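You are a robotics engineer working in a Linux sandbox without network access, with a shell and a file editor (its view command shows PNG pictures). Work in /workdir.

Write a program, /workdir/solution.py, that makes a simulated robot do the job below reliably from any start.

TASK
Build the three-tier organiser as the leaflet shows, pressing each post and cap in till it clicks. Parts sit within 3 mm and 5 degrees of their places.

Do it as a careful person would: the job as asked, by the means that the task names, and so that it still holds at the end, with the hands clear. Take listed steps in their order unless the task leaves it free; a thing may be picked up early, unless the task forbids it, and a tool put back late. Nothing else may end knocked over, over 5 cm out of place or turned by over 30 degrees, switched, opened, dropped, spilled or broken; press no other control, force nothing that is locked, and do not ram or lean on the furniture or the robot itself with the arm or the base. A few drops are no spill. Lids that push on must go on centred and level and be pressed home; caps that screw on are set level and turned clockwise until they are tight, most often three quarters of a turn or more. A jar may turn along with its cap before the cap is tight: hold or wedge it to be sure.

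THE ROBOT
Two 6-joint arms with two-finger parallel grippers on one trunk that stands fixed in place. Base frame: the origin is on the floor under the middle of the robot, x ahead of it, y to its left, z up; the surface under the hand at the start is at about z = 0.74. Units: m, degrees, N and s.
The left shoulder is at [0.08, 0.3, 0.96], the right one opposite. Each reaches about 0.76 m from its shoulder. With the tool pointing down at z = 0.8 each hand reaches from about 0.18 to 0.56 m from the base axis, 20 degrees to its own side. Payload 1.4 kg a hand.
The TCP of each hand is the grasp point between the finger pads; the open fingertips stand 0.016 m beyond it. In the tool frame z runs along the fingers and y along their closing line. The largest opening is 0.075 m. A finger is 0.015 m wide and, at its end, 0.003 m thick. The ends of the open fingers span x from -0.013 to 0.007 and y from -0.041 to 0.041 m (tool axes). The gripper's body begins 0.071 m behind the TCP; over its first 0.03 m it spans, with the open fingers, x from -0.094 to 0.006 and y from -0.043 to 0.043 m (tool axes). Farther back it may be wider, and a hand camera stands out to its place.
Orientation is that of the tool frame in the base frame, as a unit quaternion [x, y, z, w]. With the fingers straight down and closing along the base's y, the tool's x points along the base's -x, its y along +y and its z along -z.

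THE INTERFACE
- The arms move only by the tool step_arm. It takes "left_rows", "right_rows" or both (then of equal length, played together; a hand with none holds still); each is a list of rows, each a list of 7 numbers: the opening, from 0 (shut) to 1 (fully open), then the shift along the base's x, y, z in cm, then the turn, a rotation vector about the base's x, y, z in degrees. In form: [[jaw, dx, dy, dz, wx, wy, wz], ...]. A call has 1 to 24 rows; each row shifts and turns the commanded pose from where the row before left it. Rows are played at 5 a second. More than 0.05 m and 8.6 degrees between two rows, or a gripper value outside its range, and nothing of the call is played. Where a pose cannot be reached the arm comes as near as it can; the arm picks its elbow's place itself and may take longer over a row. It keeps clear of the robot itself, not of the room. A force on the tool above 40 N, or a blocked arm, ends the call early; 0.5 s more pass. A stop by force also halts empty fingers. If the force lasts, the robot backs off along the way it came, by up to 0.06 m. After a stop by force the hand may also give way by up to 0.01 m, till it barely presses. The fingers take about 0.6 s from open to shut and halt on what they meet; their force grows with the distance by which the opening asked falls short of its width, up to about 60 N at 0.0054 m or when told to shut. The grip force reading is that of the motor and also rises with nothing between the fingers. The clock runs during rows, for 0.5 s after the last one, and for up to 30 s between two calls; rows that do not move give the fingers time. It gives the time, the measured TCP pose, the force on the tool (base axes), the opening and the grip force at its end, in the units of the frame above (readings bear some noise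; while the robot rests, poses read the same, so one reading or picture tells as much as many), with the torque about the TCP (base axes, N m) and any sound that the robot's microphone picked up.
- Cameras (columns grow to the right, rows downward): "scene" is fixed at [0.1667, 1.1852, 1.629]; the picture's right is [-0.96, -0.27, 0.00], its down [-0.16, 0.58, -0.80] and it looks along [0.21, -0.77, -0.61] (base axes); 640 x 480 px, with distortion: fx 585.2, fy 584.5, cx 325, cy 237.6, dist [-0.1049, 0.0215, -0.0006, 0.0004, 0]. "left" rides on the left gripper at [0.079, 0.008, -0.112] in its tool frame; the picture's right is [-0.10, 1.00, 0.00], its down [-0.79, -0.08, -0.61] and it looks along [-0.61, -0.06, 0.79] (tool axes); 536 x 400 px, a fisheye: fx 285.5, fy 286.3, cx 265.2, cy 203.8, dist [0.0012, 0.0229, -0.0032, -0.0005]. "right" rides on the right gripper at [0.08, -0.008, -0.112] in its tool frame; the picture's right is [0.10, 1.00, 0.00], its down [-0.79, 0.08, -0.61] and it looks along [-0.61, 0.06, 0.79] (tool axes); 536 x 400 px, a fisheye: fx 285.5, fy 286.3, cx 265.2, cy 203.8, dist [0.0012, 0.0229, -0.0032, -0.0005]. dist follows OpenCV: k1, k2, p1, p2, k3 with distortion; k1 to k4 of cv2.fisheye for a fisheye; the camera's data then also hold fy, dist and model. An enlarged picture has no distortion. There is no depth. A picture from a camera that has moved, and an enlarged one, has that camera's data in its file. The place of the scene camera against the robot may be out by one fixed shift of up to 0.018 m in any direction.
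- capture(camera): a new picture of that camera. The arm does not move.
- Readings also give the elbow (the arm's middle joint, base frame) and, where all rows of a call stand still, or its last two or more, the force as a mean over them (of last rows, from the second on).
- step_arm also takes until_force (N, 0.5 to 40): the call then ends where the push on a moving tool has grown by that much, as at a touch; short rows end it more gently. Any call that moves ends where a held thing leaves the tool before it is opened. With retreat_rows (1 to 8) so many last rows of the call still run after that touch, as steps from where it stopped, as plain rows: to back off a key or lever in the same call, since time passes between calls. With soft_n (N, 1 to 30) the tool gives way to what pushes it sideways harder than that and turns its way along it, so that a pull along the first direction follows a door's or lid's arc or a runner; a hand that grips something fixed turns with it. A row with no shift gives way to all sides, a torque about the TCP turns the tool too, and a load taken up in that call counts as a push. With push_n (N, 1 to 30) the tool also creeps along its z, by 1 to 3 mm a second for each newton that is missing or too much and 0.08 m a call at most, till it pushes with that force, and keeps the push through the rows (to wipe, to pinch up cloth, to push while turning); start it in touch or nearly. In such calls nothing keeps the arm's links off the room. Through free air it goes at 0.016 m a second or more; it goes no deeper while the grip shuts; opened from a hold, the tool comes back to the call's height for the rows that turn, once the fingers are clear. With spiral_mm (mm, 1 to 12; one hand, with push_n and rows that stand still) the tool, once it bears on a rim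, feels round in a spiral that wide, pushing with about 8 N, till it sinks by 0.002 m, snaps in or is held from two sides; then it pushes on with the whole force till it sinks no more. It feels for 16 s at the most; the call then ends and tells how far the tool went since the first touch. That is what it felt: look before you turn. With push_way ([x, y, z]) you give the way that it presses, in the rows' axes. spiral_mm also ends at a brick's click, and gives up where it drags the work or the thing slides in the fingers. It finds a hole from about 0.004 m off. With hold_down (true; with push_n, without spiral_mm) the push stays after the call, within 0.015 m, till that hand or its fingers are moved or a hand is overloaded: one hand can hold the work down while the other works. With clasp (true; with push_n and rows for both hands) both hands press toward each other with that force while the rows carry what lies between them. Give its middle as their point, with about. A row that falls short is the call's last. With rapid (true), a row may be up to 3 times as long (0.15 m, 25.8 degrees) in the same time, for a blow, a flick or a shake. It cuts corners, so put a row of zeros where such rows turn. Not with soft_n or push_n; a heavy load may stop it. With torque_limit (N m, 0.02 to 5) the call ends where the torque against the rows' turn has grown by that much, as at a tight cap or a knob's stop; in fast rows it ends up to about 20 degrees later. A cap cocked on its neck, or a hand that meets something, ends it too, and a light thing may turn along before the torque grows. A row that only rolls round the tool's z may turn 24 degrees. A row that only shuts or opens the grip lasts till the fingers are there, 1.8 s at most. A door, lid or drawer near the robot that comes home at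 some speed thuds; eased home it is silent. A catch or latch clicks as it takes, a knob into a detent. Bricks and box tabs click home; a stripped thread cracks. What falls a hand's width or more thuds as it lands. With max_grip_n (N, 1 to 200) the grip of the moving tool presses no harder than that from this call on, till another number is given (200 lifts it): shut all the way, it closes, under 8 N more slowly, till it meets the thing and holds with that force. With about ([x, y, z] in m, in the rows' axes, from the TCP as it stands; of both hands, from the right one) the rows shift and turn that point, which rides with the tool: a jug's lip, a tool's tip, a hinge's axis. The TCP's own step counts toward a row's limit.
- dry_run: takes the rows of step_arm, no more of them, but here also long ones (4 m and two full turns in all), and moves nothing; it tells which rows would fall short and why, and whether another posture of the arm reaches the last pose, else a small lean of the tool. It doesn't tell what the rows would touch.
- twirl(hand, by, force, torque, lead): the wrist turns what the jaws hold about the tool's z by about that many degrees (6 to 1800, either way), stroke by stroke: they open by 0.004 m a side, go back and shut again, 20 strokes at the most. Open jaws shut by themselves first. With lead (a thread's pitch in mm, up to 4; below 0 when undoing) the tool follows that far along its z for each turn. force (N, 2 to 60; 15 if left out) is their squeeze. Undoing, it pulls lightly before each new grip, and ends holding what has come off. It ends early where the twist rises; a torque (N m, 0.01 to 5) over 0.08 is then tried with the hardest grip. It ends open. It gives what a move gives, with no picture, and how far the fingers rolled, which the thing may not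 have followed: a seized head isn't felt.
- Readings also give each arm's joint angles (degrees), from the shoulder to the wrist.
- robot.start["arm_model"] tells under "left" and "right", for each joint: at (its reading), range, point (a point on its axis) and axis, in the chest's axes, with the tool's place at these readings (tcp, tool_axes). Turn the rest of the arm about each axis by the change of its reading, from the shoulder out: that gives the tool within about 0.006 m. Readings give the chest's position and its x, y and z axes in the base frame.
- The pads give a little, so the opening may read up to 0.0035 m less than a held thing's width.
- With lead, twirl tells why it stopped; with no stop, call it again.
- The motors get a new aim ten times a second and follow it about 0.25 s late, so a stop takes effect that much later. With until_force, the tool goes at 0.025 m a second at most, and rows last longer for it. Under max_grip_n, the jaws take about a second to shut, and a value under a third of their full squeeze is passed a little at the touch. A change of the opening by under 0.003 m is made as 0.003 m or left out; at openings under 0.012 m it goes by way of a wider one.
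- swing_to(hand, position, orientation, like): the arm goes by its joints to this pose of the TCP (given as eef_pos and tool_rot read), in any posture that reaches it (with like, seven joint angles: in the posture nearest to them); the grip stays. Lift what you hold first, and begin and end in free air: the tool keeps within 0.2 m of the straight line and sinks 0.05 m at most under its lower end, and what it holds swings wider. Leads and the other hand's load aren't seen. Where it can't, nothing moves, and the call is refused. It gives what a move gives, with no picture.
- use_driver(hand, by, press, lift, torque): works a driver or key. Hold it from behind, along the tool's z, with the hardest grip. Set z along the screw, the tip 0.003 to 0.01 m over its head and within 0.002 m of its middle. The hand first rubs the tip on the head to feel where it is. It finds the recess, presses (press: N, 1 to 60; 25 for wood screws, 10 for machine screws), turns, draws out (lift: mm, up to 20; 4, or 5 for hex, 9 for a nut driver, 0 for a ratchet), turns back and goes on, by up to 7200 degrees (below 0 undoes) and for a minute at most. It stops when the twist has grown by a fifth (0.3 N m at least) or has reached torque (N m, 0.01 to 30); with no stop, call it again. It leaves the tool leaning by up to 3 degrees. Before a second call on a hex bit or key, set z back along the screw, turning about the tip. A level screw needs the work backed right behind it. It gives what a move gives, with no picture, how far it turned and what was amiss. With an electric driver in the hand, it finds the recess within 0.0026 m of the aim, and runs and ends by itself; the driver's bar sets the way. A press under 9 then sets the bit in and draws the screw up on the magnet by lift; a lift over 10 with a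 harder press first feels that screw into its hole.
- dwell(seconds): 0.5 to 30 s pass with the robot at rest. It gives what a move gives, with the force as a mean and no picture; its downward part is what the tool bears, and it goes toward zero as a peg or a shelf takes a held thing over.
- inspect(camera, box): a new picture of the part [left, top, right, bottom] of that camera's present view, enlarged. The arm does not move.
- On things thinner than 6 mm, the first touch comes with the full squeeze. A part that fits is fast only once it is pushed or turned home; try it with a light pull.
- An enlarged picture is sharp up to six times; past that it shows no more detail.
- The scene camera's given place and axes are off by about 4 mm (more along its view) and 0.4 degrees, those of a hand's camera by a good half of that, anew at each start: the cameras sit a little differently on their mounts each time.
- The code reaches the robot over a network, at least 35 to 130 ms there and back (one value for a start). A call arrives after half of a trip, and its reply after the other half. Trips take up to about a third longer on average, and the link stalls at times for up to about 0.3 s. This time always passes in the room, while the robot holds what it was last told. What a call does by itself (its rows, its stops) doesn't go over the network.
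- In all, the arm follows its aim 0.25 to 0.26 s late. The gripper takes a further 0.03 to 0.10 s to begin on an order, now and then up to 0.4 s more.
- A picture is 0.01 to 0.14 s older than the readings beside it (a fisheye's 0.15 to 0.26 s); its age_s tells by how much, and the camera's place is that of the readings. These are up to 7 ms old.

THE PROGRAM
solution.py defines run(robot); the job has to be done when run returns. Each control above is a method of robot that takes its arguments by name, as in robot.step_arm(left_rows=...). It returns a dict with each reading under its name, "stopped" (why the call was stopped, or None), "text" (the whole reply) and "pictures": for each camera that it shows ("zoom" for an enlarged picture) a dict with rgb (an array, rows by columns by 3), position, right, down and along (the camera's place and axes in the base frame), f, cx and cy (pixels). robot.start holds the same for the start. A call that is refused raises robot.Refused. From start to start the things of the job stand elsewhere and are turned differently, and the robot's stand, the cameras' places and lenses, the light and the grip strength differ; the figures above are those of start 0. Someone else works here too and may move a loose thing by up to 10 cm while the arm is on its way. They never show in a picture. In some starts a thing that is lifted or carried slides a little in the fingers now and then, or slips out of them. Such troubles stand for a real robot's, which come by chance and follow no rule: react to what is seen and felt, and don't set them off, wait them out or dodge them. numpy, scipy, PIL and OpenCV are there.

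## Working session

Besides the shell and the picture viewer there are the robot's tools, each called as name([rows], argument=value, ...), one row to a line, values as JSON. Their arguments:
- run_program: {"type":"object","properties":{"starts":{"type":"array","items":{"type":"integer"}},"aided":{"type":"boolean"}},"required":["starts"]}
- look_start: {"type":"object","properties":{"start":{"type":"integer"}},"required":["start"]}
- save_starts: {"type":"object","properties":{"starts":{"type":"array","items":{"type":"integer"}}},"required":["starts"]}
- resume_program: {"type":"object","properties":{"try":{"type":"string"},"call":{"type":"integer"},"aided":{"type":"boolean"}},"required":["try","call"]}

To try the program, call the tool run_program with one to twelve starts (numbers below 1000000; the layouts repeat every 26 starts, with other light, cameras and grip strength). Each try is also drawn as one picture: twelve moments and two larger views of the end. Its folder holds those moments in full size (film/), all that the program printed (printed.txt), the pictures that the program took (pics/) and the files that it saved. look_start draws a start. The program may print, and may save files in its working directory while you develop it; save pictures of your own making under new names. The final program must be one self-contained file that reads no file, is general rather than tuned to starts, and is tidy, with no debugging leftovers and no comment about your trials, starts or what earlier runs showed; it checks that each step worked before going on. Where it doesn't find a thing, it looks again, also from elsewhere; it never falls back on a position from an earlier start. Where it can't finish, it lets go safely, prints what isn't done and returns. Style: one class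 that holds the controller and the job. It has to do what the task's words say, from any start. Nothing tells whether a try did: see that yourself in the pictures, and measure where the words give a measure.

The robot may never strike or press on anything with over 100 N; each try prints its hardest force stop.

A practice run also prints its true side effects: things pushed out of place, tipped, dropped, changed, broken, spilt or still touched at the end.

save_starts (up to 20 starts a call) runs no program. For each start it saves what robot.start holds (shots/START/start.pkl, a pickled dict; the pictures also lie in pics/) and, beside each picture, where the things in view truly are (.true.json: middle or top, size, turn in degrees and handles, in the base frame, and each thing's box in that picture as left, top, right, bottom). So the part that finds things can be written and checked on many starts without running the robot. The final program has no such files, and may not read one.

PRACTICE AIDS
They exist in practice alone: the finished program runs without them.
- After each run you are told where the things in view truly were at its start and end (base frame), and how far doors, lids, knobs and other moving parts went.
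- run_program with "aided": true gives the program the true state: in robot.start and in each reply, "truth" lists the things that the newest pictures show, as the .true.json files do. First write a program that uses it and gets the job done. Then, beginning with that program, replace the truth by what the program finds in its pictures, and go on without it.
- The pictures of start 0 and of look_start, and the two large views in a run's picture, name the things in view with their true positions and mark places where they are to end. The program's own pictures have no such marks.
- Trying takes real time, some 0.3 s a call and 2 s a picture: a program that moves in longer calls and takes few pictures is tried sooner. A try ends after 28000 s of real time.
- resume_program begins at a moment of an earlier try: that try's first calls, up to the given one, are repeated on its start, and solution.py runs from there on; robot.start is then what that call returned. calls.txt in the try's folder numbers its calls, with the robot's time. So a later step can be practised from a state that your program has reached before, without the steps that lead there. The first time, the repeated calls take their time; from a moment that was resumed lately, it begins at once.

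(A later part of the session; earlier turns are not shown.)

```bash
cd /workdir && cat src/a_base.py src/f_control.py
```

```text
"""Builds the three-tier organiser: cream tray, long posts, green tray, short posts, blue tray, caps."""
import contextlib
import copy
import itertools
import math
from functools import lru_cache

import cv2
import numpy as np
from scipy.spatial import cKDTree
from scipy.spatial.transform import Rotation

X, Y, Z = np.eye(3)
HANDS = ("left", "right")
SIDE = {"left": 1.0, "right": -1.0}
OTHER = {"left": "right", "right": "left"}
TABLE = 0.74


# ---------------------------------------------------------------- rigid motions

def unit(v):
    v = np.asarray(v, float)
    return v / (np.linalg.norm(v, axis=-1, keepdims=True) + 1e-12)


def turn(vector):
    """Rotation matrix of a rotation vector in radians."""
    return cv2.Rodrigues(np.asarray(vector, float).reshape(3, 1))[0]


def turn_of(matrix):
    """Rotation vector of a rotation matrix."""
    return Rotation.from_matrix(matrix[:3, :3]).as_rotvec()


def spin(axis, degrees):
    return turn(np.asarray(axis, float) * math.radians(degrees))


def frame(rotation=None, position=(0.0, 0.0, 0.0)):
    out = np.eye(4)
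    if rotation is not None:
        out[:3, :3] = rotation
    out[:3, 3] = position
    return out


def spins(axis, radians):
    """Rotation matrices (n, 3, 3) about one unit axis."""
    cross = np.cross(np.eye(3), axis)
    radians = np.asarray(radians, float)[:, None, None]
    return np.eye(3) + np.sin(radians) * cross + (1 - np.cos(radians)) * (cross @ cross)


def frames(rotations, positions):
    out = np.tile(np.eye(4), (len(rotations), 1, 1))
    out[:, :3, :3], out[:, :3, 3] = rotations, positions
    return out


def inverse(pose):
    return frame(pose[:3, :3].T, -pose[:3, :3].T @ pose[:3, 3])


def apply(pose, points):
    return np.asarray(points, float) @ pose[:3, :3].T + pose[:3, 3]


def shifted(pose, shift):
    return frame(pose[:3, :3], pose[:3, 3] + shift)


def angle_between(a, b):
    return math.degrees(math.acos(float(np.clip(unit(a) @ unit(b), -1.0, 1.0))))


def aligning(a, b):
    """The smallest rotation that takes direction a to direction b."""
    a, b = unit(a), unit(b)
    axis = np.cross(a, b)
    if np.linalg.norm(axis) < 1e-9:
        axis = np.cross(a, X if abs(a[0]) < 0.9 else Y)
    return spin(unit(axis), angle_between(a, b))


def apart(a, b):
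    """Distance and angle (degrees) between two poses."""
    return (float(np.linalg.norm(a[:3, 3] - b[:3, 3])),
            math.degrees(np.linalg.norm(turn_of(a[:3, :3] @ b[:3, :3].T))))


def blend(a, b, share):
    return frame(turn(share * turn_of(b[:3, :3] @ a[:3, :3].T)) @ a[:3, :3],
                 a[:3, 3] + share * (b[:3, 3] - a[:3, 3]))


def nudged(pose, change):
    """The pose shifted and turned along its own axes by a six-vector."""
    return pose @ frame(turn(change[3:]), change[:3])


def change_between(pose, other):
    step = inverse(pose) @ other
    return np.r_[step[:3, 3], turn_of(step)]


def yaw_of(pose):
    return math.degrees(math.atan2(pose[1, 0], pose[0, 0]))


def wrap(degrees, period=360.0):
    return (degrees + period / 2) % period - period / 2


# ---------------------------------------------------------------- arm kinematics
# Joint vectors have six angles in degrees, without the model's idle third joint.

UPPER_ARM, FOREARM, FOREARM_BEND = 0.264, math.hypot(0.245, 0.06), math.atan2(0.06, 0.245)
WRIST_LINK = 0.074
WRIST_IN_TOOL = np.array([-0.044, 0.0, -0.1663])
LOW = np.array([-148.0, -88.0, 24.0, -88.0, 10.0, -118.0])
HIGH = np.array([173.0, 118.0, 155.0, 88.0, 170.0, 118.0])
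STIFFNESS = np.array([80.0, 80.0, 80.0, 10.0, 10.0, 10.0])
DEAD_BAND = np.array([0.25, 0.85, 0.38, 0.38, 0.36, 0.34])
JOINT_LEVERS = np.radians([0.45, 0.4, 0.35, 0.25, 0.2, 0.12])


def arm_base(hand):
    return np.array([0.06, 0.3 * SIDE[hand], 0.96])


def arm_chain(hand, q):
    """Tool poses (n, 4, 4), and the places and axes of the six joints (n, 6, 3), for joint vectors."""
    q = np.radians(np.asarray(q, float).reshape(-1, 6))
    s = SIDE[hand]
    rot, place = np.eye(3), arm_base(hand)
    places, axes = [], []
    for axis, angle, link in ((-s * Z, q[:, 0], (0.02, 0, 0)), (Y, q[:, 1], (0, 0, UPPER_ARM)),
                              (Y, q[:, 2] - math.pi / 2, (0.245, 0, 0.06)),
                              (Y, q[:, 3] - math.pi / 2, (0, 0, -WRIST_LINK)),
                              (s * X, q[:, 4] - math.pi / 2, (0, 0, 0)),
                              (s * Z, q[:, 5], WRIST_IN_TOOL * [1, -1, 1])):
        rot = rot @ spins(axis, angle)
        places.append(np.broadcast_to(place, (len(q), 3)))
        axes.append(rot @ axis)
        place = place + rot @ link
    return frames(rot * [-1, 1, -1], place), np.stack(places, 1), np.stack(axes, 1)


def arm_solve(hand, poses):
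    """Elbow-up joint vectors (n, 6) for tool poses; beyond its reach the arm comes out stretched."""
    poses = np.asarray(poses).reshape(-1, 4, 4)
    s = SIDE[hand]
    rot = poses[:, :3, :3]
    w = poses[:, :3, 3] + rot @ WRIST_IN_TOOL - arm_base(hand)
    heading = np.arctan2(w[:, 1], w[:, 0])
    out = np.stack([np.cos(heading), np.sin(heading), 0 * heading], 1)
    z = rot[:, :, 2]
    roll = np.arcsin(np.clip((z * np.cross(Z, out)).sum(1), -1, 1))
    lean = np.arctan2((z * out).sum(1), -z[:, 2])
    axis = out * np.cos(lean)[:, None] + Z * np.sin(lean)[:, None]
    twist = np.arctan2(-(rot[:, :, 1] * axis).sum(1), -(rot[:, :, 0] * axis).sum(1))
    r = np.hypot(w[:, 0], w[:, 1]) - 0.02 - WRIST_LINK * np.sin(lean)
    h = w[:, 2] + WRIST_LINK * np.cos(lean)
    bend = np.arccos(np.clip((r * r + h * h - UPPER_ARM ** 2 - FOREARM ** 2) / (2 * UPPER_ARM * FOREARM), -1, 1))
    q2 = np.arctan2(r, h) - np.arctan2(FOREARM * np.sin(bend), UPPER_ARM + FOREARM * np.cos(bend))
    q3 = bend + FOREARM_BEND
    return np.degrees(np.stack([-s * heading, q2, q3, math.pi - lean - q2 - q3, math.pi / 2 + s * roll,
                                s * twist], 1))


def joint_room(q):
    """Degrees from the nearest joint limit; an almost stretched elbow counts as a limit."""
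    return np.minimum(q - LOW, HIGH - q).min(-1)


def arm_slope(hand, q, point=(0.0, 0.0, 0.0)):
    """Where a point of the tool is, and how it shifts and turns for a degree of each joint (6, 6)."""
    poses, places, axes = arm_chain(hand, q)
    place = apply(poses[0], point)
    return place, np.radians(np.vstack([np.cross(axes[0], place - places[0]).T, axes[0].T]))


def wind_up(hand, q, force, point=(0.0, 0.0, 0.0)):
    """Degrees by which the commands must lead the joints for a point of the tool to exert a force."""
    poses, places, axes = arm_chain(hand, q)
    lever = (poses[:, :3, :3] @ point + poses[:, :3, 3])[:, None] - places
    angles = np.degrees(np.cross(axes, lever) @ force / STIFFNESS)
    return angles + DEAD_BAND * np.tanh(angles / DEAD_BAND / 2)


# ---------------------------------------------------------------- the controller and the job

TIER = {kind: TRAY_HEIGHT + length - PEG - TOP_PEG for kind, length in POST_LENGTH.items()}
SEAT_HEIGHT = {"long": TRAY_HEIGHT - PEG, "green": TIER["long"], "short": TIER["long"] + TRAY_HEIGHT - PEG,
               "blue": TIER["long"] + TIER["short"], "cap": TIER["long"] + TIER["short"] + TRAY_HEIGHT - CAP_PEG}
RESOLUTION = np.array([0.03, 0.04, 0.04, 0.08, 0.08, 0.15])
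PRESSES = (9.0, 13.0, 17.0, 21.0, 25.0, 29.0, 33.0)
HOVER, SITE_MARGIN, TRAY_RANGE = 0.05, 0.055, 0.63
PARKED = np.array([-45.0, 0.0, 100.0, 78.0, 90.0, -60.0])
OUTLOOKS = np.array([[0, 0, 100, 55, 90, 0], [10, 35, 50, 65, 90, -75], [25, 30, 55, 65, 90, 60],
                     [45, 10, 90, 60, 90, 10], [50, 10, 90, 80, 80, 70], [0, -5, 108, 74, 90, 20],
                     [-25, 25, 70, 60, 90, 40], [-30, 5, 100, 65, 90, -20], PARKED], float)
ARCHES = ((0, 0), (5, 0), (10, 0), (16, 0), (16, 10), (24, 0), (28, 18), (35, 5), (0, -14), (10, -20))
SPOTS = np.array([(x, y, TABLE) for x in np.arange(0.2, 0.84, 0.03) for y in np.arange(-0.72, 0.721, 0.03)])
SLIDES = [(0 * X, 0)] + [(0.006 * way, 0) for way in (X, -X, Z, -Z)] + [(0 * X, degrees) for degrees in (-12, 12)]
AIMS = (0 * X, 0 * X, 0.002 * X, -0.002 * X, 0.002 * Y, -0.002 * Y)
TIPPED = frame(None, CAP_LENGTH * Z) @ frame(spin(Y, 12), -0.0005 * X) @ frame(None, -CAP_LENGTH * Z)
PATIENCE = 14


class Friction:
    """The leads (degrees) at which an arm's joints begin to move: a middle that drifts with the posture,
    and half a band to either side. A small Kalman filter for each joint keeps track of both."""

    NOISE = np.array([0.09, 0.22, 0.28, 0.25, 0.16, 0.16])

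    def __init__(self):
        self.state = np.column_stack([np.zeros(6), DEAD_BAND])
        self.covariance = np.array([np.diag([0.4 ** 2, (0.25 * band) ** 2]) for band in DEAD_BAND])

    def lead(self, way):
        return self.state[:, 0] + way * self.state[:, 1]

    def learn(self, way, moved, lag):
        travel = min(np.abs(moved) @ JOINT_LEVERS, 0.2)
        self.covariance += self.NOISE[:, None, None] ** 2 * np.diag([0.04 + 5 * travel, 0.005 + 0.3 * travel])
        way = np.where((way == 0) & (np.abs(moved) > 0.12), np.sign(moved), way)
        slid = moved * way > 0.05
        surprise = lag + way * ~slid * self.NOISE / 2 - self.lead(way)
        for j in np.nonzero(slid | (surprise * way > 0))[0]:
            slope = np.array([1.0, way[j]])
            shared = self.covariance[j] @ slope
            gain = shared / (slope @ shared + self.NOISE[j] ** 2)
            self.state[j] += gain * surprise[j]
            self.covariance[j] -= np.outer(gain, shared)
        self.state[:, 1] = np.clip(self.state[:, 1], 0.4 * DEAD_BAND, 2 * DEAD_BAND)


class Trouble(Exception):
    """A step did not work."""


class Organiser:
    """Drives both arms and builds the organiser."""

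    def __init__(self, robot):
        self.robot = robot
        self.reading = dict(robot.start)
        self.command = {hand: self.read_pose(hand) for hand in HANDS}
        self.opening = {hand: self.reading[hand + "_opening"] for hand in HANDS}
        self.friction = {hand: Friction() for hand in HANDS}
        self.play = {hand: np.zeros(6) for hand in HANDS}
        self.lens = {hand: View(self.picture(hand)) for hand in HANDS}
        self.calibration = Calibration({hand: inverse(self.command[hand]) @ self.lens[hand].pose for hand in HANDS})
        self.sightings = {hand: 0 for hand in HANDS}
        self.things, self.held = [], {hand: None for hand in HANDS}
        self.base, self.crown, self.site, self.built = None, SHAPES["cream"], None, []
        self.white, self.bare = np.zeros(Chart.SIZE), np.zeros(Chart.SIZE)
        self.clutter = np.ones(Chart.SIZE)
        self.ground, self.last_seen = [], []
        self.grip = {hand: None for hand in HANDS}
        self.clicks, self.slack = 0, 0.0
        self.random = np.random.default_rng(0)

    # ------------------------------------------------------------ readings

    def read_pose(self, hand):
        return frame(Rotation.from_quat(self.reading[hand + "_tool_rot"]).as_matrix(),
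                     self.reading[hand + "_eef_pos"])

    def read_joints(self, hand):
        """The motors' angles, refined by the more finely given tool position."""
        q = np.delete(self.reading[hand + "_joint angles"], 2)
        place, slope = arm_slope(hand, q)
        return q + slope[:3].T @ np.linalg.solve(slope[:3] @ slope[:3].T + 0.005 ** 2 * np.eye(3),
                                                 self.reading[hand + "_eef_pos"] - place)

    def joints(self, hand):
        """The links' angles, which trail the motors' by the gears' play."""
        return self.read_joints(hand) - self.play[hand]

    def lag(self, hand):
        """How far each joint's command is ahead of its motor."""
        return arm_solve(hand, self.command[hand])[0] - self.read_joints(hand)

    def tool(self, hand):
        return self.calibration.tools(hand, self.joints(hand))[0]

    def camera(self, hand):
        return self.calibration.camera(hand, self.joints(hand))

    # ------------------------------------------------------------ motion

    def call(self, control, **arguments):
        try:
            return getattr(self.robot, control)(**arguments)
        except self.robot.Refused as refusal:
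            raise Trouble(f"{control} was refused: {refusal}") from refusal

    def play_rows(self, hand, rows):
        before = self.read_joints(hand)
        reply = self.call("step_arm", **{hand + "_rows": rows})
        self.reading.update(reply)
        self.clicks += reply["text"].count("snap") + reply["text"].count("click")
        self.play[hand] = np.clip(self.play[hand] + self.read_joints(hand) - before, -PLAY, PLAY)
        remark(self)
        return reply["stopped"]

    def send(self, hand, rows):
        """Plays rows. After a call that is cut short, the command is taken to be where the arm comes to rest."""
        for first in range(0, len(rows), 24):
            stopped = self.play_rows(hand, rows[first:first + 24])
            if stopped:
                self.play_rows(hand, [[rows[0][0], 0, 0, 0, 0, 0, 0]] * 2)
                self.command[hand], self.friction[hand] = self.read_pose(hand), Friction()
                raise Trouble(f"the {hand} arm stopped: {stopped}")

    def drive(self, hand, path, rest=0):
        """Commands a list of joint vectors, one row each."""
        jaw = float(np.clip(self.opening[hand] / FULL_OPENING, 0, 1))
        rows, here = [], self.command[hand]
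        for pose in arm_chain(hand, np.clip(path, LOW - [0, 0, 10, 0, 0, 0], HIGH))[0]:
            distance, angle = apart(here, pose)
            count = int(max(distance / 0.048, angle / 8.4)) + 1
            step = np.r_[(pose[:3, 3] - here[:3, 3]) * 100, np.degrees(turn_of(pose[:3, :3] @ here[:3, :3].T))]
            rows += [[jaw, *(step / count).tolist()]] * count
            here = pose
        self.command[hand] = here
        self.send(hand, rows + [[jaw, 0, 0, 0, 0, 0, 0]] * rest)

    def follow(self, hand, path, touching=False, rest=0):
        """Takes the links through joint vectors, with each command leading by the joint's friction."""
        friction, motors = self.friction[hand], self.read_joints(hand)
        here, way, commands = self.joints(hand), np.zeros(6), []
        for q in np.reshape(path, (-1, 6)):
            moving = np.abs(q - here) > RESOLUTION
            here, way = np.where(moving, q, here), np.where(moving, np.sign(q - here), way)
            commands.append(here + friction.lead(way) + np.where(way == 0, self.play[hand], way * PLAY))
        self.drive(hand, commands, rest)
        if not touching:
            friction.learn(way, self.read_joints(hand) - motors, self.lag(hand))

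    def line(self, hand, goal, step):
        """Joint vectors that take the tool straight to a goal."""
        start = self.tool(hand)
        distance, angle = apart(start, goal)
        count = int(max(distance / step, angle / 4.0)) + 1
        path = self.calibration.solve(hand, np.array([blend(start, goal, (i + 1) / count) for i in range(count)]))
        if joint_room(path).min() < -6:
            raise Trouble(f"the {hand} arm cannot follow that line")
        return path

    def glide(self, hand, goal, step=0.008, touching=False):
        self.follow(hand, self.line(hand, goal, step), touching, rest=1)

    def nudge(self, hand, goal, point, touching=False):
        """A small step that brings a point riding with the tool to its goal. Each joint that moves adds
        some error, so joints stay still where the others can do their work."""
        q = self.joints(hand)
        _, slope = arm_slope(hand, q, point)
        weighted = slope / np.array([0.0006, 0.0006, 0.0016, 0.012, 0.012, 0.02])[:, None]
        wanted = weighted @ (self.line(hand, goal, 1.0)[-1] - q)
        scatter = (weighted ** 2).sum(0) * (0.6 * Friction.NOISE) ** 2
        options = []
        for moving in itertools.product((False, True), repeat=6):
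            columns = weighted * moving
            step = np.linalg.solve(columns.T @ columns + 0.05 * np.eye(6), columns.T @ wanted)
            options.append((((columns @ step - wanted) ** 2).sum() + scatter @ moving + 1e3 * (not any(moving)), step))
        self.follow(hand, q + min(options, key=lambda option: option[0])[1], touching, rest=1)

    def creep(self, hand, goal, step, point=(0.0, 0.0, 0.0)):
        """Moves the tool up or down to a goal, correcting it after every step."""
        height = (apply(self.tool(hand), point) - apply(goal, point))[2]
        for left in np.linspace(height, 0, int(abs(height) / step) + 2)[1:]:
            self.nudge(hand, shifted(goal, left * Z), point)

    def settle(self, hand, goal, point=(0.0, 0.0, 0.0), across=0.001, along=0.002, tries=7):
        """Corrects the tool until a point that rides with it is at its goal; returns how far it is off."""
        for attempt in range(tries + 1):
            tool = self.tool(hand)
            miss = apply(tool, point) - apply(goal, point)
            near = np.linalg.norm(miss[:2]) < across * (1 + 0.1 * attempt) and abs(miss[2]) < along
            if attempt == tries or near and apart(tool, goal)[1] < 1.5:
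                return miss
            if np.linalg.norm(miss) > 0.01:
                self.glide(hand, goal)
            else:
                self.nudge(hand, goal, point)

    def lean_on(self, hand, anchor, force, point):
        """Makes a point of the tool, which rests on something at some joint angles, press with a force."""
        start, goal = arm_solve(hand, self.command[hand])[0], anchor + wind_up(hand, anchor, force, point)[0]
        count = int(np.abs(goal - start) @ JOINT_LEVERS / 0.015) + 1
        self.drive(hand, np.linspace(start, goal, count + 1)[1:], rest=1)

    def set_opening(self, hand, opening):
        self.opening[hand] = opening
        self.send(hand, [[opening / FULL_OPENING, 0, 0, 0, 0, 0, 0]] * 3)
        return self.reading[hand + "_opening"]
```

```bash
cd /workdir && cat src/j_handle.py src/k_build.py
```

```text
    # ------------------------------------------------------------ taking and setting down

    def close_look(self, hand, shape, pose, margin):
        low, high = shape.bounds()
        return self.zoom(hand, apply(pose, np.stack(np.meshgrid(*zip(low, high)), -1).reshape(-1, 3)), margin)

    def relocate(self, hand, part, reach):
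        """Measures a loose part anew from where the hand is, and tries whether it lies the other way round."""
        if part.kind in TRAYS:
            return self.sight_tray(hand, self.capture(hand), part, reach)
        view, camera = self.close_look(hand, part.shape, part.pose, reach + 0.004), self.camera(hand)
        if view is None:
            return False
        guesses = [part.pose]
        if reach > 0.007 and not self.in_holder(part):
            guesses.append(part.pose @ frame(spin(Y, 180), LENGTH[part.kind] * Z))
        fits = [fit_part(view, part.shape, inverse(camera) @ guess, resting_prior(guess, reach, 10, 0.0015, 1.5),
                         reach, self.in_the_way(hand, part)) for guess in guesses]
        fit = fits[-1] if fits[-1].score > fits[0].score + 0.08 else fits[0]
        note("relocate", part.kind, [round(f.score, 2) for f in fits], round(fit.count), ((camera @ fit.pose) - part.pose)[:3, 3] * 1000)
        if fit.score < 0.48 or fit.count < 18:
            return False
        self.locate(hand, part, fit.pose)
        return True

    def confirm(self, hand, part, reach):
        """Makes sure that a loose part is where it is thought to be; if not, it has to be searched for."""
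        if not self.relocate(hand, part, reach):
            if part is self.base:
                self.doubt_base()
            else:
                self.forget(part)
            raise Trouble(f"the {NAMES[part.kind]} is not where it was")

    def doubt_base(self):
        self.base.doubtful = True
        self.last_seen.append(self.base.middle)

    def holds(self, hand):
        return self.reading[hand + "_opening"] > 0.45 * self.grip[hand].width

    def inspect_load(self, hand, reach=0.006):
        """Measures how the held part sits in the fingers; tells whether it could be made out."""
        part, mount = self.held[hand], self.calibration.camera_in_tool(hand)
        if not self.holds(hand):
            raise Trouble(f"the {NAMES[part.kind]} has left the fingers")
        view = self.close_look(hand, part.shape, self.tool(hand) @ part.pose, reach + 0.004)
        others, best = self.in_the_way(hand, part), None
        for shift, degrees in SLIDES:
            guess = frame(spin(Y, degrees), shift) @ part.pose
            prior = held_prior(guess, [0.004, 0.001, 0.004], [1.5, 6.0, 1.5])
            fit = (fit_tray(view, part.kind, inverse(mount) @ guess, prior, reach, others) if part.kind in TRAYS
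                   else fit_part(view, part.shape, inverse(mount) @ guess, prior, reach, others))
            best = fit if best is None or fit.score > best.score + 0.03 else best
            if best.score > 0.55:
                break
        note("load", part.kind, round(best.score, 2), round(best.count), (mount @ best.pose @ inverse(part.pose))[:3, 3] * 1000, np.degrees(turn_of(mount @ best.pose @ inverse(part.pose))))
        if best.score > 0.4:
            part.pose = mount @ best.pose
        return best.score > 0.4

    def pick(self, move):
        hand, part, grasp = move.hand, move.part, move.grasp
        self.park(OTHER[hand])
        self.set_opening(hand, grasp.opening)
        relative = inverse(part.pose) @ move.pick
        hover = max(HOVER, apply(part.pose, LENGTH.get(part.kind, 0.0) * Z)[2] - move.pick[2, 3] + 0.022)
        self.approach(hand, shifted(move.pick, hover * Z))
        for height, reach in ((hover - 0.012, 0.014), (0.024, 0.005)):
            self.confirm(hand, part, reach)
            goal = part.pose @ relative
            distance, angle = apart(goal, move.pick)
            if distance > 0.02 or angle > 12:
                raise Trouble(f"the {NAMES[part.kind]} has moved")
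            self.settle(hand, shifted(goal, height * Z), across=0.0016, along=0.004)
        self.creep(hand, shifted(goal, 0.005 * Z), 0.012)
        for _ in range(3):
            self.nudge(hand, goal, np.zeros(3), touching=True)
            miss = (self.tool(hand) - goal)[:3, 3]
            if miss[2] < 0.0015:
                break
        note("settled", miss * 1000)
        if miss[2] > 0.006 or abs(miss @ goal[:3, 1]) > 0.006:
            raise Trouble(f"the fingers did not get round the {NAMES[part.kind]}")
        seat = inverse(self.tool(hand)) @ part.pose
        width = self.set_opening(hand, 0.0)
        note("width", width, self.reading[hand + "_gripper_force"])
        if not 0.45 * grasp.width < width < grasp.width + 0.003:
            self.set_opening(hand, grasp.opening)
            raise Trouble(f"the fingers did not shut on the {NAMES[part.kind]}")
        self.things.remove(part)
        self.held[hand], self.grip[hand] = part, grasp
        slip = apply(seat, relative[:3, 3]) * [1, 0, 1]
        part.pose = shifted(inverse(grasp.pose), slip)
        self.glide(hand, shifted(self.tool(hand), HOVER * Z))
        self.inspect_load(hand)

    def release(self, hand):
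        part = self.held[hand]
        part.pose = self.tool(hand) @ part.pose
        self.held[hand] = None
        self.set_opening(hand, self.grip[hand].opening)
        return part

    def withdraw(self, hand):
        self.nudge(hand, shifted(self.tool(hand), 0.008 * Z), np.zeros(3), touching=True)
        self.follow(hand, self.rise(hand, self.joints(hand), HOVER - 0.008), rest=1)

    def lay_down(self, move):
        hand, part, target = move.hand, move.part, move.place @ inverse(move.grasp.pose)
        self.approach(hand, shifted(target @ inverse(part.pose), 0.04 * Z))
        self.inspect_load(hand)
        goal = target @ inverse(part.pose)
        self.settle(hand, shifted(goal, 0.012 * Z), across=0.003, along=0.003)
        self.glide(hand, shifted(goal, -0.002 * Z), 0.004, touching=True)
        for _ in range(2):
            if (self.tool(hand) - goal)[2, 3] > 0.001:
                self.nudge(hand, shifted(goal, -0.002 * Z), np.zeros(3), touching=True)
        self.release(hand)
        part.pose, part.setbacks, part.sighting = target, [], None
        part.come_to_rest()
        self.things.append(part)
        if part.kind in TRAYS:
            self.calibration.place_tray(part.kind, target)
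        self.withdraw(hand)
        self.confirm(hand, part, 0.01)

    # ------------------------------------------------------------ building

    def record(self, kind, seat):
        """Adds a part to the model of the organiser."""
        self.built.append(Thing(kind, frame(None, seat[:3, 3])))
        self.base.shape = self.base.shape.joined(SHAPES[kind], seat[:3, 3])
        self.crown = (Shape() if kind in TRAYS else self.crown).joined(SHAPES[kind], seat[:3, 3])
        self.calibration.loosen_tray("cream", 0.001, 0.4)
        self.slack = 0.0

    def sight_base(self, hand, reach):
        return self.sight_tray(hand, self.capture(hand), self.base, reach)

    def press(self, hand, point, clicks):
        """Presses down ever harder until the count of clicks rises; tells whether it did."""
        anchor = self.read_joints(hand)
        inward = unit((self.base.pose[:3, 3] - apply(self.tool(hand), point)) * [1, 1, 0])
        for force in PRESSES:
            if self.clicks > clicks:
                break
            self.lean_on(hand, anchor, force * (0.03 * inward - Z), point)
            status(self, hand, force)
        return self.clicks > clicks

    def ease(self, hand, point):
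        """Takes the push off the tool."""
        for force in (2.0, 0.0):
            self.lean_on(hand, self.read_joints(hand), -force * Z, point)

    def over_seat(self, hand, seat, height):
        """The tool's pose that holds its part at a height over a seat."""
        return shifted(self.base.pose @ seat, height * Z) @ inverse(self.held[hand].pose)

    def seat_error(self, hand, seat):
        """How far the held part's peg, or each of its sockets, is from its place."""
        part = self.held[hand]
        points = SOCKETS if part.kind in TRAYS else np.zeros((1, 3))
        return apply(self.tool(hand) @ part.pose, points) - apply(self.base.pose @ seat, points)

    def aim(self, hand, seat, entry, offset):
        """Holds the part just over its seat, by what the hand's camera sees of both."""
        part = self.held[hand]
        self.approach(hand, outlooks(part.kind, self.over_seat(hand, seat, 0.0)[None], self.base.pose[:3, 3])[0])
        self.inspect_load(hand)
        before = self.base.pose
        if not self.sight_base(hand, 0.008):
            self.doubt_base()
            self.look(hand)
            if self.base.doubtful or apart(before, self.base.pose)[0] > 0.012:
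                raise Trouble("the organiser is not where it was")
        for _ in range(3):
            self.settle(hand, shifted(self.over_seat(hand, seat, entry + 0.01), offset), part.pose[:3, 3], 0.0015)
            seen = self.inspect_load(hand, 0.003)
            if part.kind in LENGTH:
                self.sight_base(hand, 0.004)
            if np.linalg.norm((self.seat_error(hand, seat) - offset)[:, :2], axis=1).max() < 0.003:
                break
        audit(self, hand, part)
        if not seen:
            raise Trouble(f"cannot make out the {NAMES[part.kind]} in the fingers")

    def lower_in(self, hand, seat, entry, offset):
        """Lowers the held part into its seat with a light push; tells whether it went in."""
        part = self.held[hand]
        point = part.pose[:3, 3]
        self.settle(hand, shifted(self.over_seat(hand, seat, entry + 0.0015), offset), point, 0.001, 0.0025)
        note("entry", self.seat_error(hand, seat).mean(0) * 1000)
        self.nudge(hand, shifted(self.over_seat(hand, seat, entry - 0.006), offset), point, touching=True)
        self.glide(hand, self.over_seat(hand, seat, 0.0), 0.003, touching=True)
        self.lean_on(hand, self.calibration.solve(hand, self.over_seat(hand, seat, 0.0)[None])[0], -3.0 * Z, point)
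        if part.kind in TRAYS:
            self.inspect_load(hand, 0.004)
        note("height", self.seat_error(hand, seat)[:, 2] * 1000, self.seat_error(hand, seat).mean(0)[:2] * 1000)
        return self.seat_error(hand, seat)[:, 2].max() < 0.0045

    def insert(self, move):
        """Brings the held part over its seat, lowers it in and, unless it is a tray, presses it till it clicks."""
        hand, part = move.hand, move.part
        planned = inverse(self.base.pose) @ move.place @ inverse(move.grasp.pose)
        seat = min(self.seats(part.kind), key=lambda s: apart(s, planned)[0])
        seat[:3, :3] = spin(Z, 180 * round(yaw_of(planned) / 180) if part.kind in TRAYS else yaw_of(planned))
        entry = PEG if part.kind in POST_LENGTH else TOP_PEG
        for offset in AIMS:
            self.aim(hand, seat, entry, offset)
            clicks = self.clicks
            home = self.lower_in(hand, seat, entry, offset)
            if part.kind in LENGTH:
                home = (home or self.clicks > clicks) and self.press(hand, part.pose[:3, 3], clicks)
            self.ease(hand, part.pose[:3, 3])
            if home:
                self.release(hand)
                self.record(part.kind, seat)
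                self.withdraw(hand)
                return
            note("MISSED")
            self.glide(hand, shifted(self.tool(hand), 0.025 * Z), 0.005)
        raise Trouble(f"the {NAMES[part.kind]} does not go into its seat")

    # ------------------------------------------------------------ the job

    def plan_site(self):
        """The next move that clears the building site or brings the cream tray there; None once it is ready."""
        if self.site is None:
            self.site = self.choose_site()
            note("site", self.site[:2, 3], yaw_of(self.site), len(self.in_the_site(self.site)))
        parts = sorted(self.in_the_site(self.site), key=lambda p: -self.spacing(p.kind, p.pose, (p,), 0.04))
        move = next(filter(None, (self.plan_by_stages(part, 9.0) or self.plan_aside(part) for part in parts)), None)
        turned = abs(wrap(yaw_of(self.base.pose) - yaw_of(self.site), 180))
        if move is None and (apart(self.base.pose, self.site)[0] > 0.015 or turned > 6):
            move = self.plan(self.base, [self.site], False) or self.plan_by_stages(self.base)
        return move

    def plan_part(self, kind):
        """The next move towards seating a part of this kind, by way of the table if there is no good direct one."""
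        move = None
        for part in self.all(kind):
            move = self.plan(part, self.targets(part), True, move.cost if move else np.inf) or move
        if move is None or move.cost > 5.0:
            direct = move
            for part in self.all(kind):
                limit = np.inf if move is None else move.cost + (move is direct)
                move = self.plan_by_stages(part, limit) or move
        for part in self.all(kind) + self.neighbours(kind):
            move = move or self.plan_aside(part)
        if move is None:
            self.slack = min(self.slack + 0.001, 0.005)
            for part in self.all(kind):
                self.forget(part)
            raise Trouble(f"there is no way to take a {NAMES[kind]}")
        return move

    def advance(self, kind):
        """Makes one move towards seating a part of this kind."""
        if self.last_seen or kind in self.missing():
            self.search(12 if not self.all(kind) or self.base.doubtful else 5)
        if not self.all(kind) or self.base.doubtful:
            raise Trouble(f"cannot find the {NAMES['cream' if self.base.doubtful else kind]}")
        move = None if self.built else self.plan_site()
        if move is None:
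            self.site = self.base.pose
            move = self.plan_rescue() or self.plan_part(kind)
        note("move", show(self, move))
        try:
            self.pick(move)
            (self.insert if move.building else self.lay_down)(move)
        except Trouble:
            move.part.setbacks.append((move.hand, move.grasp))
            raise

    def free_hands(self):
        """Lifts each hand clear and sets down what it still holds."""
        for hand in HANDS:
            part = self.held[hand]
            if part and not self.holds(hand):
                self.last_seen.append(apply(self.tool(hand), part.middle))
                self.held[hand] = None
                if part is self.base:
                    self.things.append(part)
                    part.pose, part.doubtful = self.calibration.tray(part.kind), True
            if self.clearance(hand, self.joints(hand), self.opening[hand], self.held[hand])[0] < 0.015:
                self.withdraw(hand)
            if self.held[hand]:
                move = self.plan_release(hand)
                if move is None:
                    raise Trouble(f"there is no room to put the {NAMES[part.kind]} down")
                self.lay_down(move)

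    def get_ready(self):
        self.survey()
        self.search(12)
        self.base = self.thing("cream")
        if self.base is None:
            raise Trouble("cannot find the cream tray")

    def build(self):
        if self.base is None:
            self.get_ready()
        for kind in SEAT_HEIGHT:
            attempts, troubled = 0, False
            while self.seats(kind):
                checkpoint(self, kind)
                done = len(self.built)
                try:
                    if troubled:
                        self.free_hands()
                    troubled = False
                    self.advance(kind)
                except Trouble as trouble:
                    note("TROUBLE", trouble)
                    troubled = True
                    if attempts >= PATIENCE:
                        raise
                attempts = 0 if len(self.built) > done else attempts + 1
                if attempts > 2 * PATIENCE:
                    raise Trouble(f"no headway with the {NAMES[kind]}")

    def finish(self):
        """Lets go of everything and moves both hands out of the way."""
        for _ in range(4):
            try:
                self.free_hands()
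                for hand in HANDS:
                    self.park(hand)
                return
            except Trouble:
                continue

    def run(self):
        try:
            self.build()
        except Trouble as trouble:
            undone = [f"{len(self.seats(kind))} x {NAMES[kind]}" for kind in SEAT_HEIGHT if self.seats(kind)]
            print(f"Stopped, since {trouble}. Not fitted: {', '.join(undone)}.")
        else:
            print("The organiser is built; all posts and caps clicked.")
        finally:
            self.finish()


def run(robot):
    Organiser(robot).run()
```

```bash
cd /workdir && cat src/h_move.py src/i_plan.py
```

```text
    # ------------------------------------------------------------ keeping clear

    def arm_balls(self, hand, path, opening, load=None):
        """Centres (n, m, 3) and radii of balls that fill the forearm, the gripper and its load."""
        balls = gripper_balls(hand, round(opening, 3)).copy()
        balls[:, 3] += 0.035 * np.linalg.norm(balls[:, :3] - FINGERTIP * Z, axis=1)
        if load:
            part = part_balls(load.kind)
            balls = np.vstack([balls, np.column_stack([apply(load.pose, part[:, :3]), part[:, 3]])])
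        tools = self.calibration.tools(hand, path)
        centres = balls[:, :3] @ tools[:, :3, :3].transpose(0, 2, 1) + tools[:, None, :3, 3]
        elbow, wrist, hub, outward = self.calibration.links(hand, path)
        arm = [(elbow + share * (wrist - elbow), 0.05) for share in (0.4, 0.6, 0.8, 1.0)]
        arm += [(hub + 0.052 * outward, 0.042), (hub + 0.075 * outward, 0.042),
                ((hub + wrist) / 2 + 0.04 * outward, 0.045)]
        return (np.concatenate([centres, np.stack([centre for centre, _ in arm], 1)], 1),
                np.r_[balls[:, 3], [radius for _, radius in arm]])

    def room(self, centres, radii, apart_from=(), horizon=0.04):
        """How far each ball is from the nearest thing on the table, up to a horizon."""
        gaps = np.where(centres[:, 2] < TABLE + 0.3, self.clutter[Chart.cells(centres)], 1.0) - radii
        for thing in self.things:
            if thing not in apart_from:
                local = apply(inverse(thing.pose), centres)
                low, high = thing.shape.bounds()
                near = np.maximum(low - local, local - high).max(1) < radii + horizon
                gaps[near] = np.minimum(gaps[near], thing.shape.gap(local[near]) - radii[near])
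        return np.minimum(gaps, horizon)

    def clearance(self, hand, path, opening, load=None, apart_from=(), other_arm=False):
        """The least distance between the arm and the room for each joint vector."""
        centres, radii = self.arm_balls(hand, np.reshape(path, (-1, 6)), opening, load)
        count, radii = len(centres), np.tile(radii, len(centres))
        centres = centres.reshape(-1, 3)
        gaps = np.minimum(self.room(centres, radii, apart_from), centres[:, 2] - radii - TABLE)
        near = centres[:, 0] < 0.28
        gaps[near] = np.minimum(gaps[near], CHEST.gap(centres[near]) - radii[near])
        if other_arm:
            other = OTHER[hand]
            theirs, sizes = self.arm_balls(other, self.joints(other)[None], self.opening[other], self.held[other])
            gaps = np.minimum(gaps, cKDTree(theirs[0]).query(centres, distance_upper_bound=0.2)[0] - radii - 0.055)
        return gaps.reshape(count, -1).min(1)

    def rise(self, hand, q, height):
        """Joint vectors that lift the tool straight up from a posture, as far as the arm can."""
        tool = self.calibration.tools(hand, q[None])[0]
        path = self.calibration.solve(hand, np.array([shifted(tool, i * height / 5 * Z) for i in range(1, 6)]))
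        return np.vstack([q, path[np.cumprod(joint_room(path) > min(joint_room(q), 0) - 2) * height > 0]])

    def route(self, hand, goal):
        """Joint vectors from where the arm is to a goal, arching over what is in the way."""
        start = self.joints(hand)
        ends = self.clearance(hand, [start, goal], self.opening[hand], self.held[hand], other_arm=True)
        ways = [(height, np.array([0, -back, fold, 0, 0, 0.0])) for height in (0.0, 0.04, 0.08) for back, fold in ARCHES]
        ways += zip(self.random.uniform(0, 0.1, 60), self.random.normal([0, -15, 0, 0, 0, 0], [18, 12, 14, 18, 18, 10], (60, 6)))
        best, best_spare = None, -1.0
        for height, detour in ways:
            up, down = (self.rise(hand, q, height * (gap < 0.035)) for q, gap in zip((start, goal), ends))
            share = 0.5 - 0.5 * np.cos(np.linspace(0, math.pi, 120))[:, None]
            arch = up[-1] + share * (down[-1] - up[-1]) + np.sin(math.pi * share) ** 0.7 * detour
            path = np.clip(np.vstack([up, arch, down[::-1]]), np.min([LOW, start, goal], 0), np.max([HIGH, start, goal], 0))
            way = np.r_[0, np.cumsum(np.abs(np.diff(path, axis=0)) @ JOINT_LEVERS)]
            marks = np.linspace(0, way[-1], int(way[-1] / 0.02) + 3)
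            path = np.column_stack([np.interp(marks, way, column) for column in path.T])
            growth = 0.1 * np.maximum(marks - height, 0)
            need = np.minimum(0.025, np.minimum(ends[0] + growth, ends[1] + growth[::-1]) - 0.003)
            gaps = self.clearance(hand, path, self.opening[hand], self.held[hand], other_arm=True)
            spare = np.where(gaps > np.minimum(need, 0.008), gaps - need, -1.0).min()
            if spare > best_spare:
                keep = (np.arange(len(path)) % (2 if self.held[hand] else 3) == 1) | (gaps < 0.025)
                keep[0], keep[-2:] = False, True
                best, best_spare = path[keep], spare
            if spare >= 0:
                break
        if best is None:
            raise Trouble(f"the {hand} arm has no free way")
        return best

    def travel(self, hand, goal):
        if np.abs(goal - self.joints(hand)).max() > 1.0:
            self.follow(hand, self.route(hand, goal), rest=1)

    def approach(self, hand, pose):
        goal = self.calibration.solve(hand, pose[None])[0]
        if joint_room(goal) < -6:
            raise Trouble(f"the {hand} arm cannot reach there")
        self.travel(hand, goal)

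    def park(self, hand):
        self.travel(hand, PARKED)

    # ------------------------------------------------------------ planning

    def reaches(self, hand, kind, poses, building=False):
        """For each grasp, the tool's poses at a part in any of some poses, and what each would cost."""
        grasps = np.array([grasp.pose for grasp in GRASPS[kind]])
        turned = (np.array(poses)[:, None] @ symmetries(kind)).reshape(-1, 4, 4)
        tools = turned[None] @ grasps[:, None]
        flat = tools.reshape(-1, 4, 4)
        cost = np.full(len(flat), np.inf)
        halves = np.repeat([grasp.opening / 2 + 0.003 for grasp in GRASPS[kind]], len(turned))
        lowest = (flat[:, 2, 3] - np.abs(flat[:, 2, 1]) * halves
                  + (flat[:, 2, [0, 2]] @ np.array(GRIPPER_OUTLINE).T).min(1))
        fit = (flat[:, 2, 2] < -0.3) & (lowest > TABLE - 0.001)
        q = self.calibration.solve(hand, flat[fit])
        above = outlooks(kind, flat[fit], poses[0][:3, 3]) if building else frame(None, HOVER * Z) @ flat[fit]
        cost[fit] = np.maximum(strain(q), strain(self.calibration.solve(hand, above)))
        if building and kind in LENGTH:
            cost[fit] += np.maximum(-joint_room(q + wind_up(hand, q, -PRESSES[-2] * Z)), 0)
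        return tools, cost.reshape(tools.shape[:2])

    def free_reach(self, hand, part, grasp, tools, costs, limit):
        """The cheapest of some tool poses that the gripper can come down to and shut at, with its cost."""
        best, best_cost = None, limit
        for index in np.argsort(costs):
            if costs[index] >= best_cost:
                break
            path = self.calibration.solve(hand, np.array([shifted(tools[index], h * Z) for h in (0, 0.02, 0.045)]))
            centres, radii = self.arm_balls(hand, path, grasp.opening)
            centres, radii = centres.reshape(-1, 3), np.tile(radii, 3)
            shut, sizes = self.arm_balls(hand, path[:1], 0.0)
            own = part.shape.gap(apply(grasp.pose @ inverse(tools[index]), centres)) - radii
            gap = min(self.room(centres, radii, (part,), 0.01).min(), self.room(shut[0], sizes, (part,), 0.01).min(),
                      own.min() + 0.003, self.clearance(hand, path, grasp.opening, None, self.things).min() + 0.002)
            cost = costs[index] + (max(0.007 - gap, 0) / 0.004) ** 2
            if gap > 0.001 - self.slack and cost < best_cost:
                best, best_cost = tools[index], cost
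        return best, best_cost

    def plan(self, part, targets, building, limit=np.inf):
        """The best way to bring a part to one of some poses without setting it down; None if there is none."""
        best = None
        for hand in HANDS:
            picks, pick_costs = self.reaches(hand, part.kind, [part.pose])
            if np.isinf(pick_costs).all():
                continue
            places, place_costs = self.reaches(hand, part.kind, targets, building)
            own = np.array([g.cost if g.firm or not building else np.inf for g in GRASPS[part.kind]])
            for failed_hand, failed in part.setbacks:
                own = own + [1.5 * (hand == failed_hand) * (apart(g.pose, failed.pose)[1] < 8) + 0.3
                             for g in GRASPS[part.kind]]
            bounds = own + pick_costs.min(1) + place_costs.min(1)
            for i in np.argsort(bounds):
                if bounds[i] >= limit:
                    break
                grasp, spare = GRASPS[part.kind][i], limit - own[i]
                pick, cost = self.free_reach(hand, part, grasp, picks[i], pick_costs[i], spare - place_costs[i].min())
                if pick is not None:
                    place, more = self.free_reach(hand, part, grasp, places[i], place_costs[i], spare - cost)
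                    if place is not None:
                        limit = own[i] + cost + more
                        best = Move(hand, part, grasp, pick, place, limit, building)
        return best

    def on_table(self, points, margin):
        """Whether points lie within the part of the table that things were found on."""
        hull = cv2.convexHull(np.float32(self.ground))
        return all(cv2.pointPolygonTest(hull, (float(p[0]), float(p[1])), True) > margin for p in points)

    def spacing(self, kind, pose, apart_from, horizon):
        """How far a part in some pose would be from the nearest other thing."""
        balls = part_balls(kind)
        return self.room(apply(pose, balls[:, :3]), balls[:, 3], apart_from, horizon).min()

    def neighbours(self, kind):
        """The other loose parts that lie close to a part of this kind, the nearest first."""
        gaps = {thing: min(thing.shape.gap(apply(inverse(thing.pose) @ part.pose, part_balls(kind)[:, :3])).min()
                           for part in self.all(kind))
                for thing in self.things if thing.kind in SEAT_HEIGHT and thing.kind != kind}
        return sorted((thing for thing in gaps if gaps[thing] < 0.04), key=gaps.get)

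    def free_spots(self, part, count):
        """Resting poses for a part on free stretches of the table, each with a cost for crowding."""
        spots = []
        for _ in range(12 * count):
            x, y, yaw = self.random.uniform([0.24, -0.62, 0], [0.66, 0.62, 360])
            attitude = self.random.choice([part.attitude, "upright", "lying"]) if part.kind == "cap" else "lying"
            pose = resting_pose(part.kind, attitude, x, y, yaw)
            if part.attitude == "inverted" and attitude != "inverted":
                pose = resting_pose(part.kind, "lying", x, y, yaw) @ TIPPED
            points = apply(pose, part_balls(part.kind)[:, :3])
            if not self.on_table(points[:4] if part.kind in TRAYS else points[:2], 0.004 if part.kind in TRAYS else 0.02):
                continue
            gap = self.spacing(part.kind, pose, (part,), 0.05)
            if gap > 0.018 and site_gap(self.site, points).min() > SITE_MARGIN + 0.015:
                spots.append((pose, (0.05 - gap) * 30))
                if len(spots) == count:
                    break
        return spots

    def seats(self, kind):
        """Poses, in the cream tray's frame, that still wait for a part of this kind."""
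        seats = [frame(None, spot + SEAT_HEIGHT[kind] * Z) for spot in ([0 * Z] if kind in TRAYS else SOCKETS)]
        return [seat for seat in seats if all(apart(seat, part.pose)[0] > 0.005 for part in self.built)]

    def targets(self, part):
        return [self.site] if part is self.base else [self.site @ seat for seat in self.seats(part.kind)]

    @contextlib.contextmanager
    def foreseeing(self, part, pose=None, peers=False):
        """Within this, a part has been laid down in some pose, and the organiser is built up to it."""
        things, start = self.things, part.pose
        if part is not self.base:
            tower, order = Thing("cream", self.site), list(SEAT_HEIGHT)
            tower.shape, below = self.base.shape, order[:order.index(part.kind)]
            for kind in below + [part.kind] * peers:
                for seat in self.seats(kind):
                    tower.shape = tower.shape.joined(SHAPES[kind], seat[:3, 3])
            self.things = [tower] + [t for t in things if t is not self.base and t.kind not in below]
        if pose is not None:
            part.pose = pose
            part.come_to_rest()
        try:
            yield
        finally:
            self.things, part.pose = things, start

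    def plan_by_stages(self, part, limit=np.inf):
        """The first of two moves that bring a part to its place by way of the table."""
        best = None
        for pose, crowding in self.free_spots(part, 90):
            first = self.plan(part, [pose], False, limit - crowding - 1.0)
            if first:
                with self.foreseeing(part, pose):
                    second = self.plan(part, self.targets(part), part is not self.base, limit - crowding - first.cost)
                if second:
                    best, limit = first, first.cost + second.cost + crowding
        if best:
            best.cost = limit
        return best

    def plan_rescue(self):
        """A move that fetches a part which the growing organiser would cut off."""
        for part in self.things:
            if part.kind in SEAT_HEIGHT and not part.vetted:
                part.vetted = True
                now = self.plan(part, [part.pose], False)
                with self.foreseeing(part, peers=True):
                    later = now and self.plan(part, [part.pose], False, now.cost + 4.0)
                move = now and not later and (self.plan_by_stages(part) or self.plan_aside(part))
                if move:
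                    return move
        return None

    def plan_aside(self, part):
        """A move that puts a part on a free spot, best where it is easy to take again."""
        best, limit = None, np.inf
        for pose, crowding in self.free_spots(part, 60):
            awkward = crowding + 12 * min(np.linalg.norm(pose[:2, 3] - [0.42, 0.25 * side]) for side in (-1, 1))
            move = self.plan(part, [pose], False, limit - awkward)
            if move:
                best, limit = move, move.cost + awkward
        return best

    def plan_release(self, hand):
        """A move that puts what a hand holds on a free spot."""
        part, grasp = self.held[hand], self.grip[hand]
        index, best, limit = GRASPS[part.kind].index(grasp), None, np.inf
        for pose, crowding in self.free_spots(part, 80):
            far = crowding + 4 * np.linalg.norm(pose[:2, 3] - [0.42, 0.25 * SIDE[hand]])
            tools, costs = self.reaches(hand, part.kind, [pose])
            place, cost = self.free_reach(hand, part, grasp, tools[index], costs[index], limit - far)
            if place is not None:
                best, limit = Move(hand, part, grasp, None, place, cost), cost + far
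        return best

    def in_the_site(self, site):
        return [thing for thing in self.things if thing.kind in LENGTH and not self.in_holder(thing)
                and site_gap(site, apply(thing.pose, part_balls(thing.kind)[:, :3])).min() < SITE_MARGIN]

    def in_holder(self, post):
        return any(np.linalg.norm(apply(holder.pose, HOLDER_HOLES)[:, :2] - post.pose[:2, 3], axis=1).min() < 0.012
                   for holder in self.things if holder.kind == "holder") and post.attitude == "upright"

    def choose_site(self):
        """Where to build: both arms must reach all four sockets, and little should be in the way."""
        fixed = [thing for thing in self.things if thing is self.base or thing.kind in LENGTH]
        sites = [self.base.pose] + [tray_on_table("cream", x, y, yaw) for x in np.arange(0.33, 0.55, 0.012)
                                    for y in np.arange(-0.12, 0.121, 0.015) for yaw in range(0, 180, 15)]
        rated = []
        for site in sites:
            sockets = apply(site, SOCKETS)
            far = np.array([np.linalg.norm((sockets - arm_base(hand))[:, :2], axis=1).max() for hand in HANDS])
            rated.append((((np.maximum(far - 0.5, 0) / 0.035) ** 2).sum() + (site is not self.base.pose) * 1.0, site))
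        best, limit = self.base.pose, np.inf
        for cost, site in sorted(rated, key=lambda pair: pair[0]):
            if cost >= limit:
                break
            if site is not self.base.pose:
                if not self.on_table(apply(site, SOCKETS), 0.0):
                    continue
                gap = self.spacing("cream", site, fixed, 0.04)
                cost += ((0.04 - gap) / 0.02) ** 2 if gap > 0.012 else np.inf
            cost += 1.2 * len(self.in_the_site(site))
            if cost < limit:
                best, limit = site, cost
        return best
```

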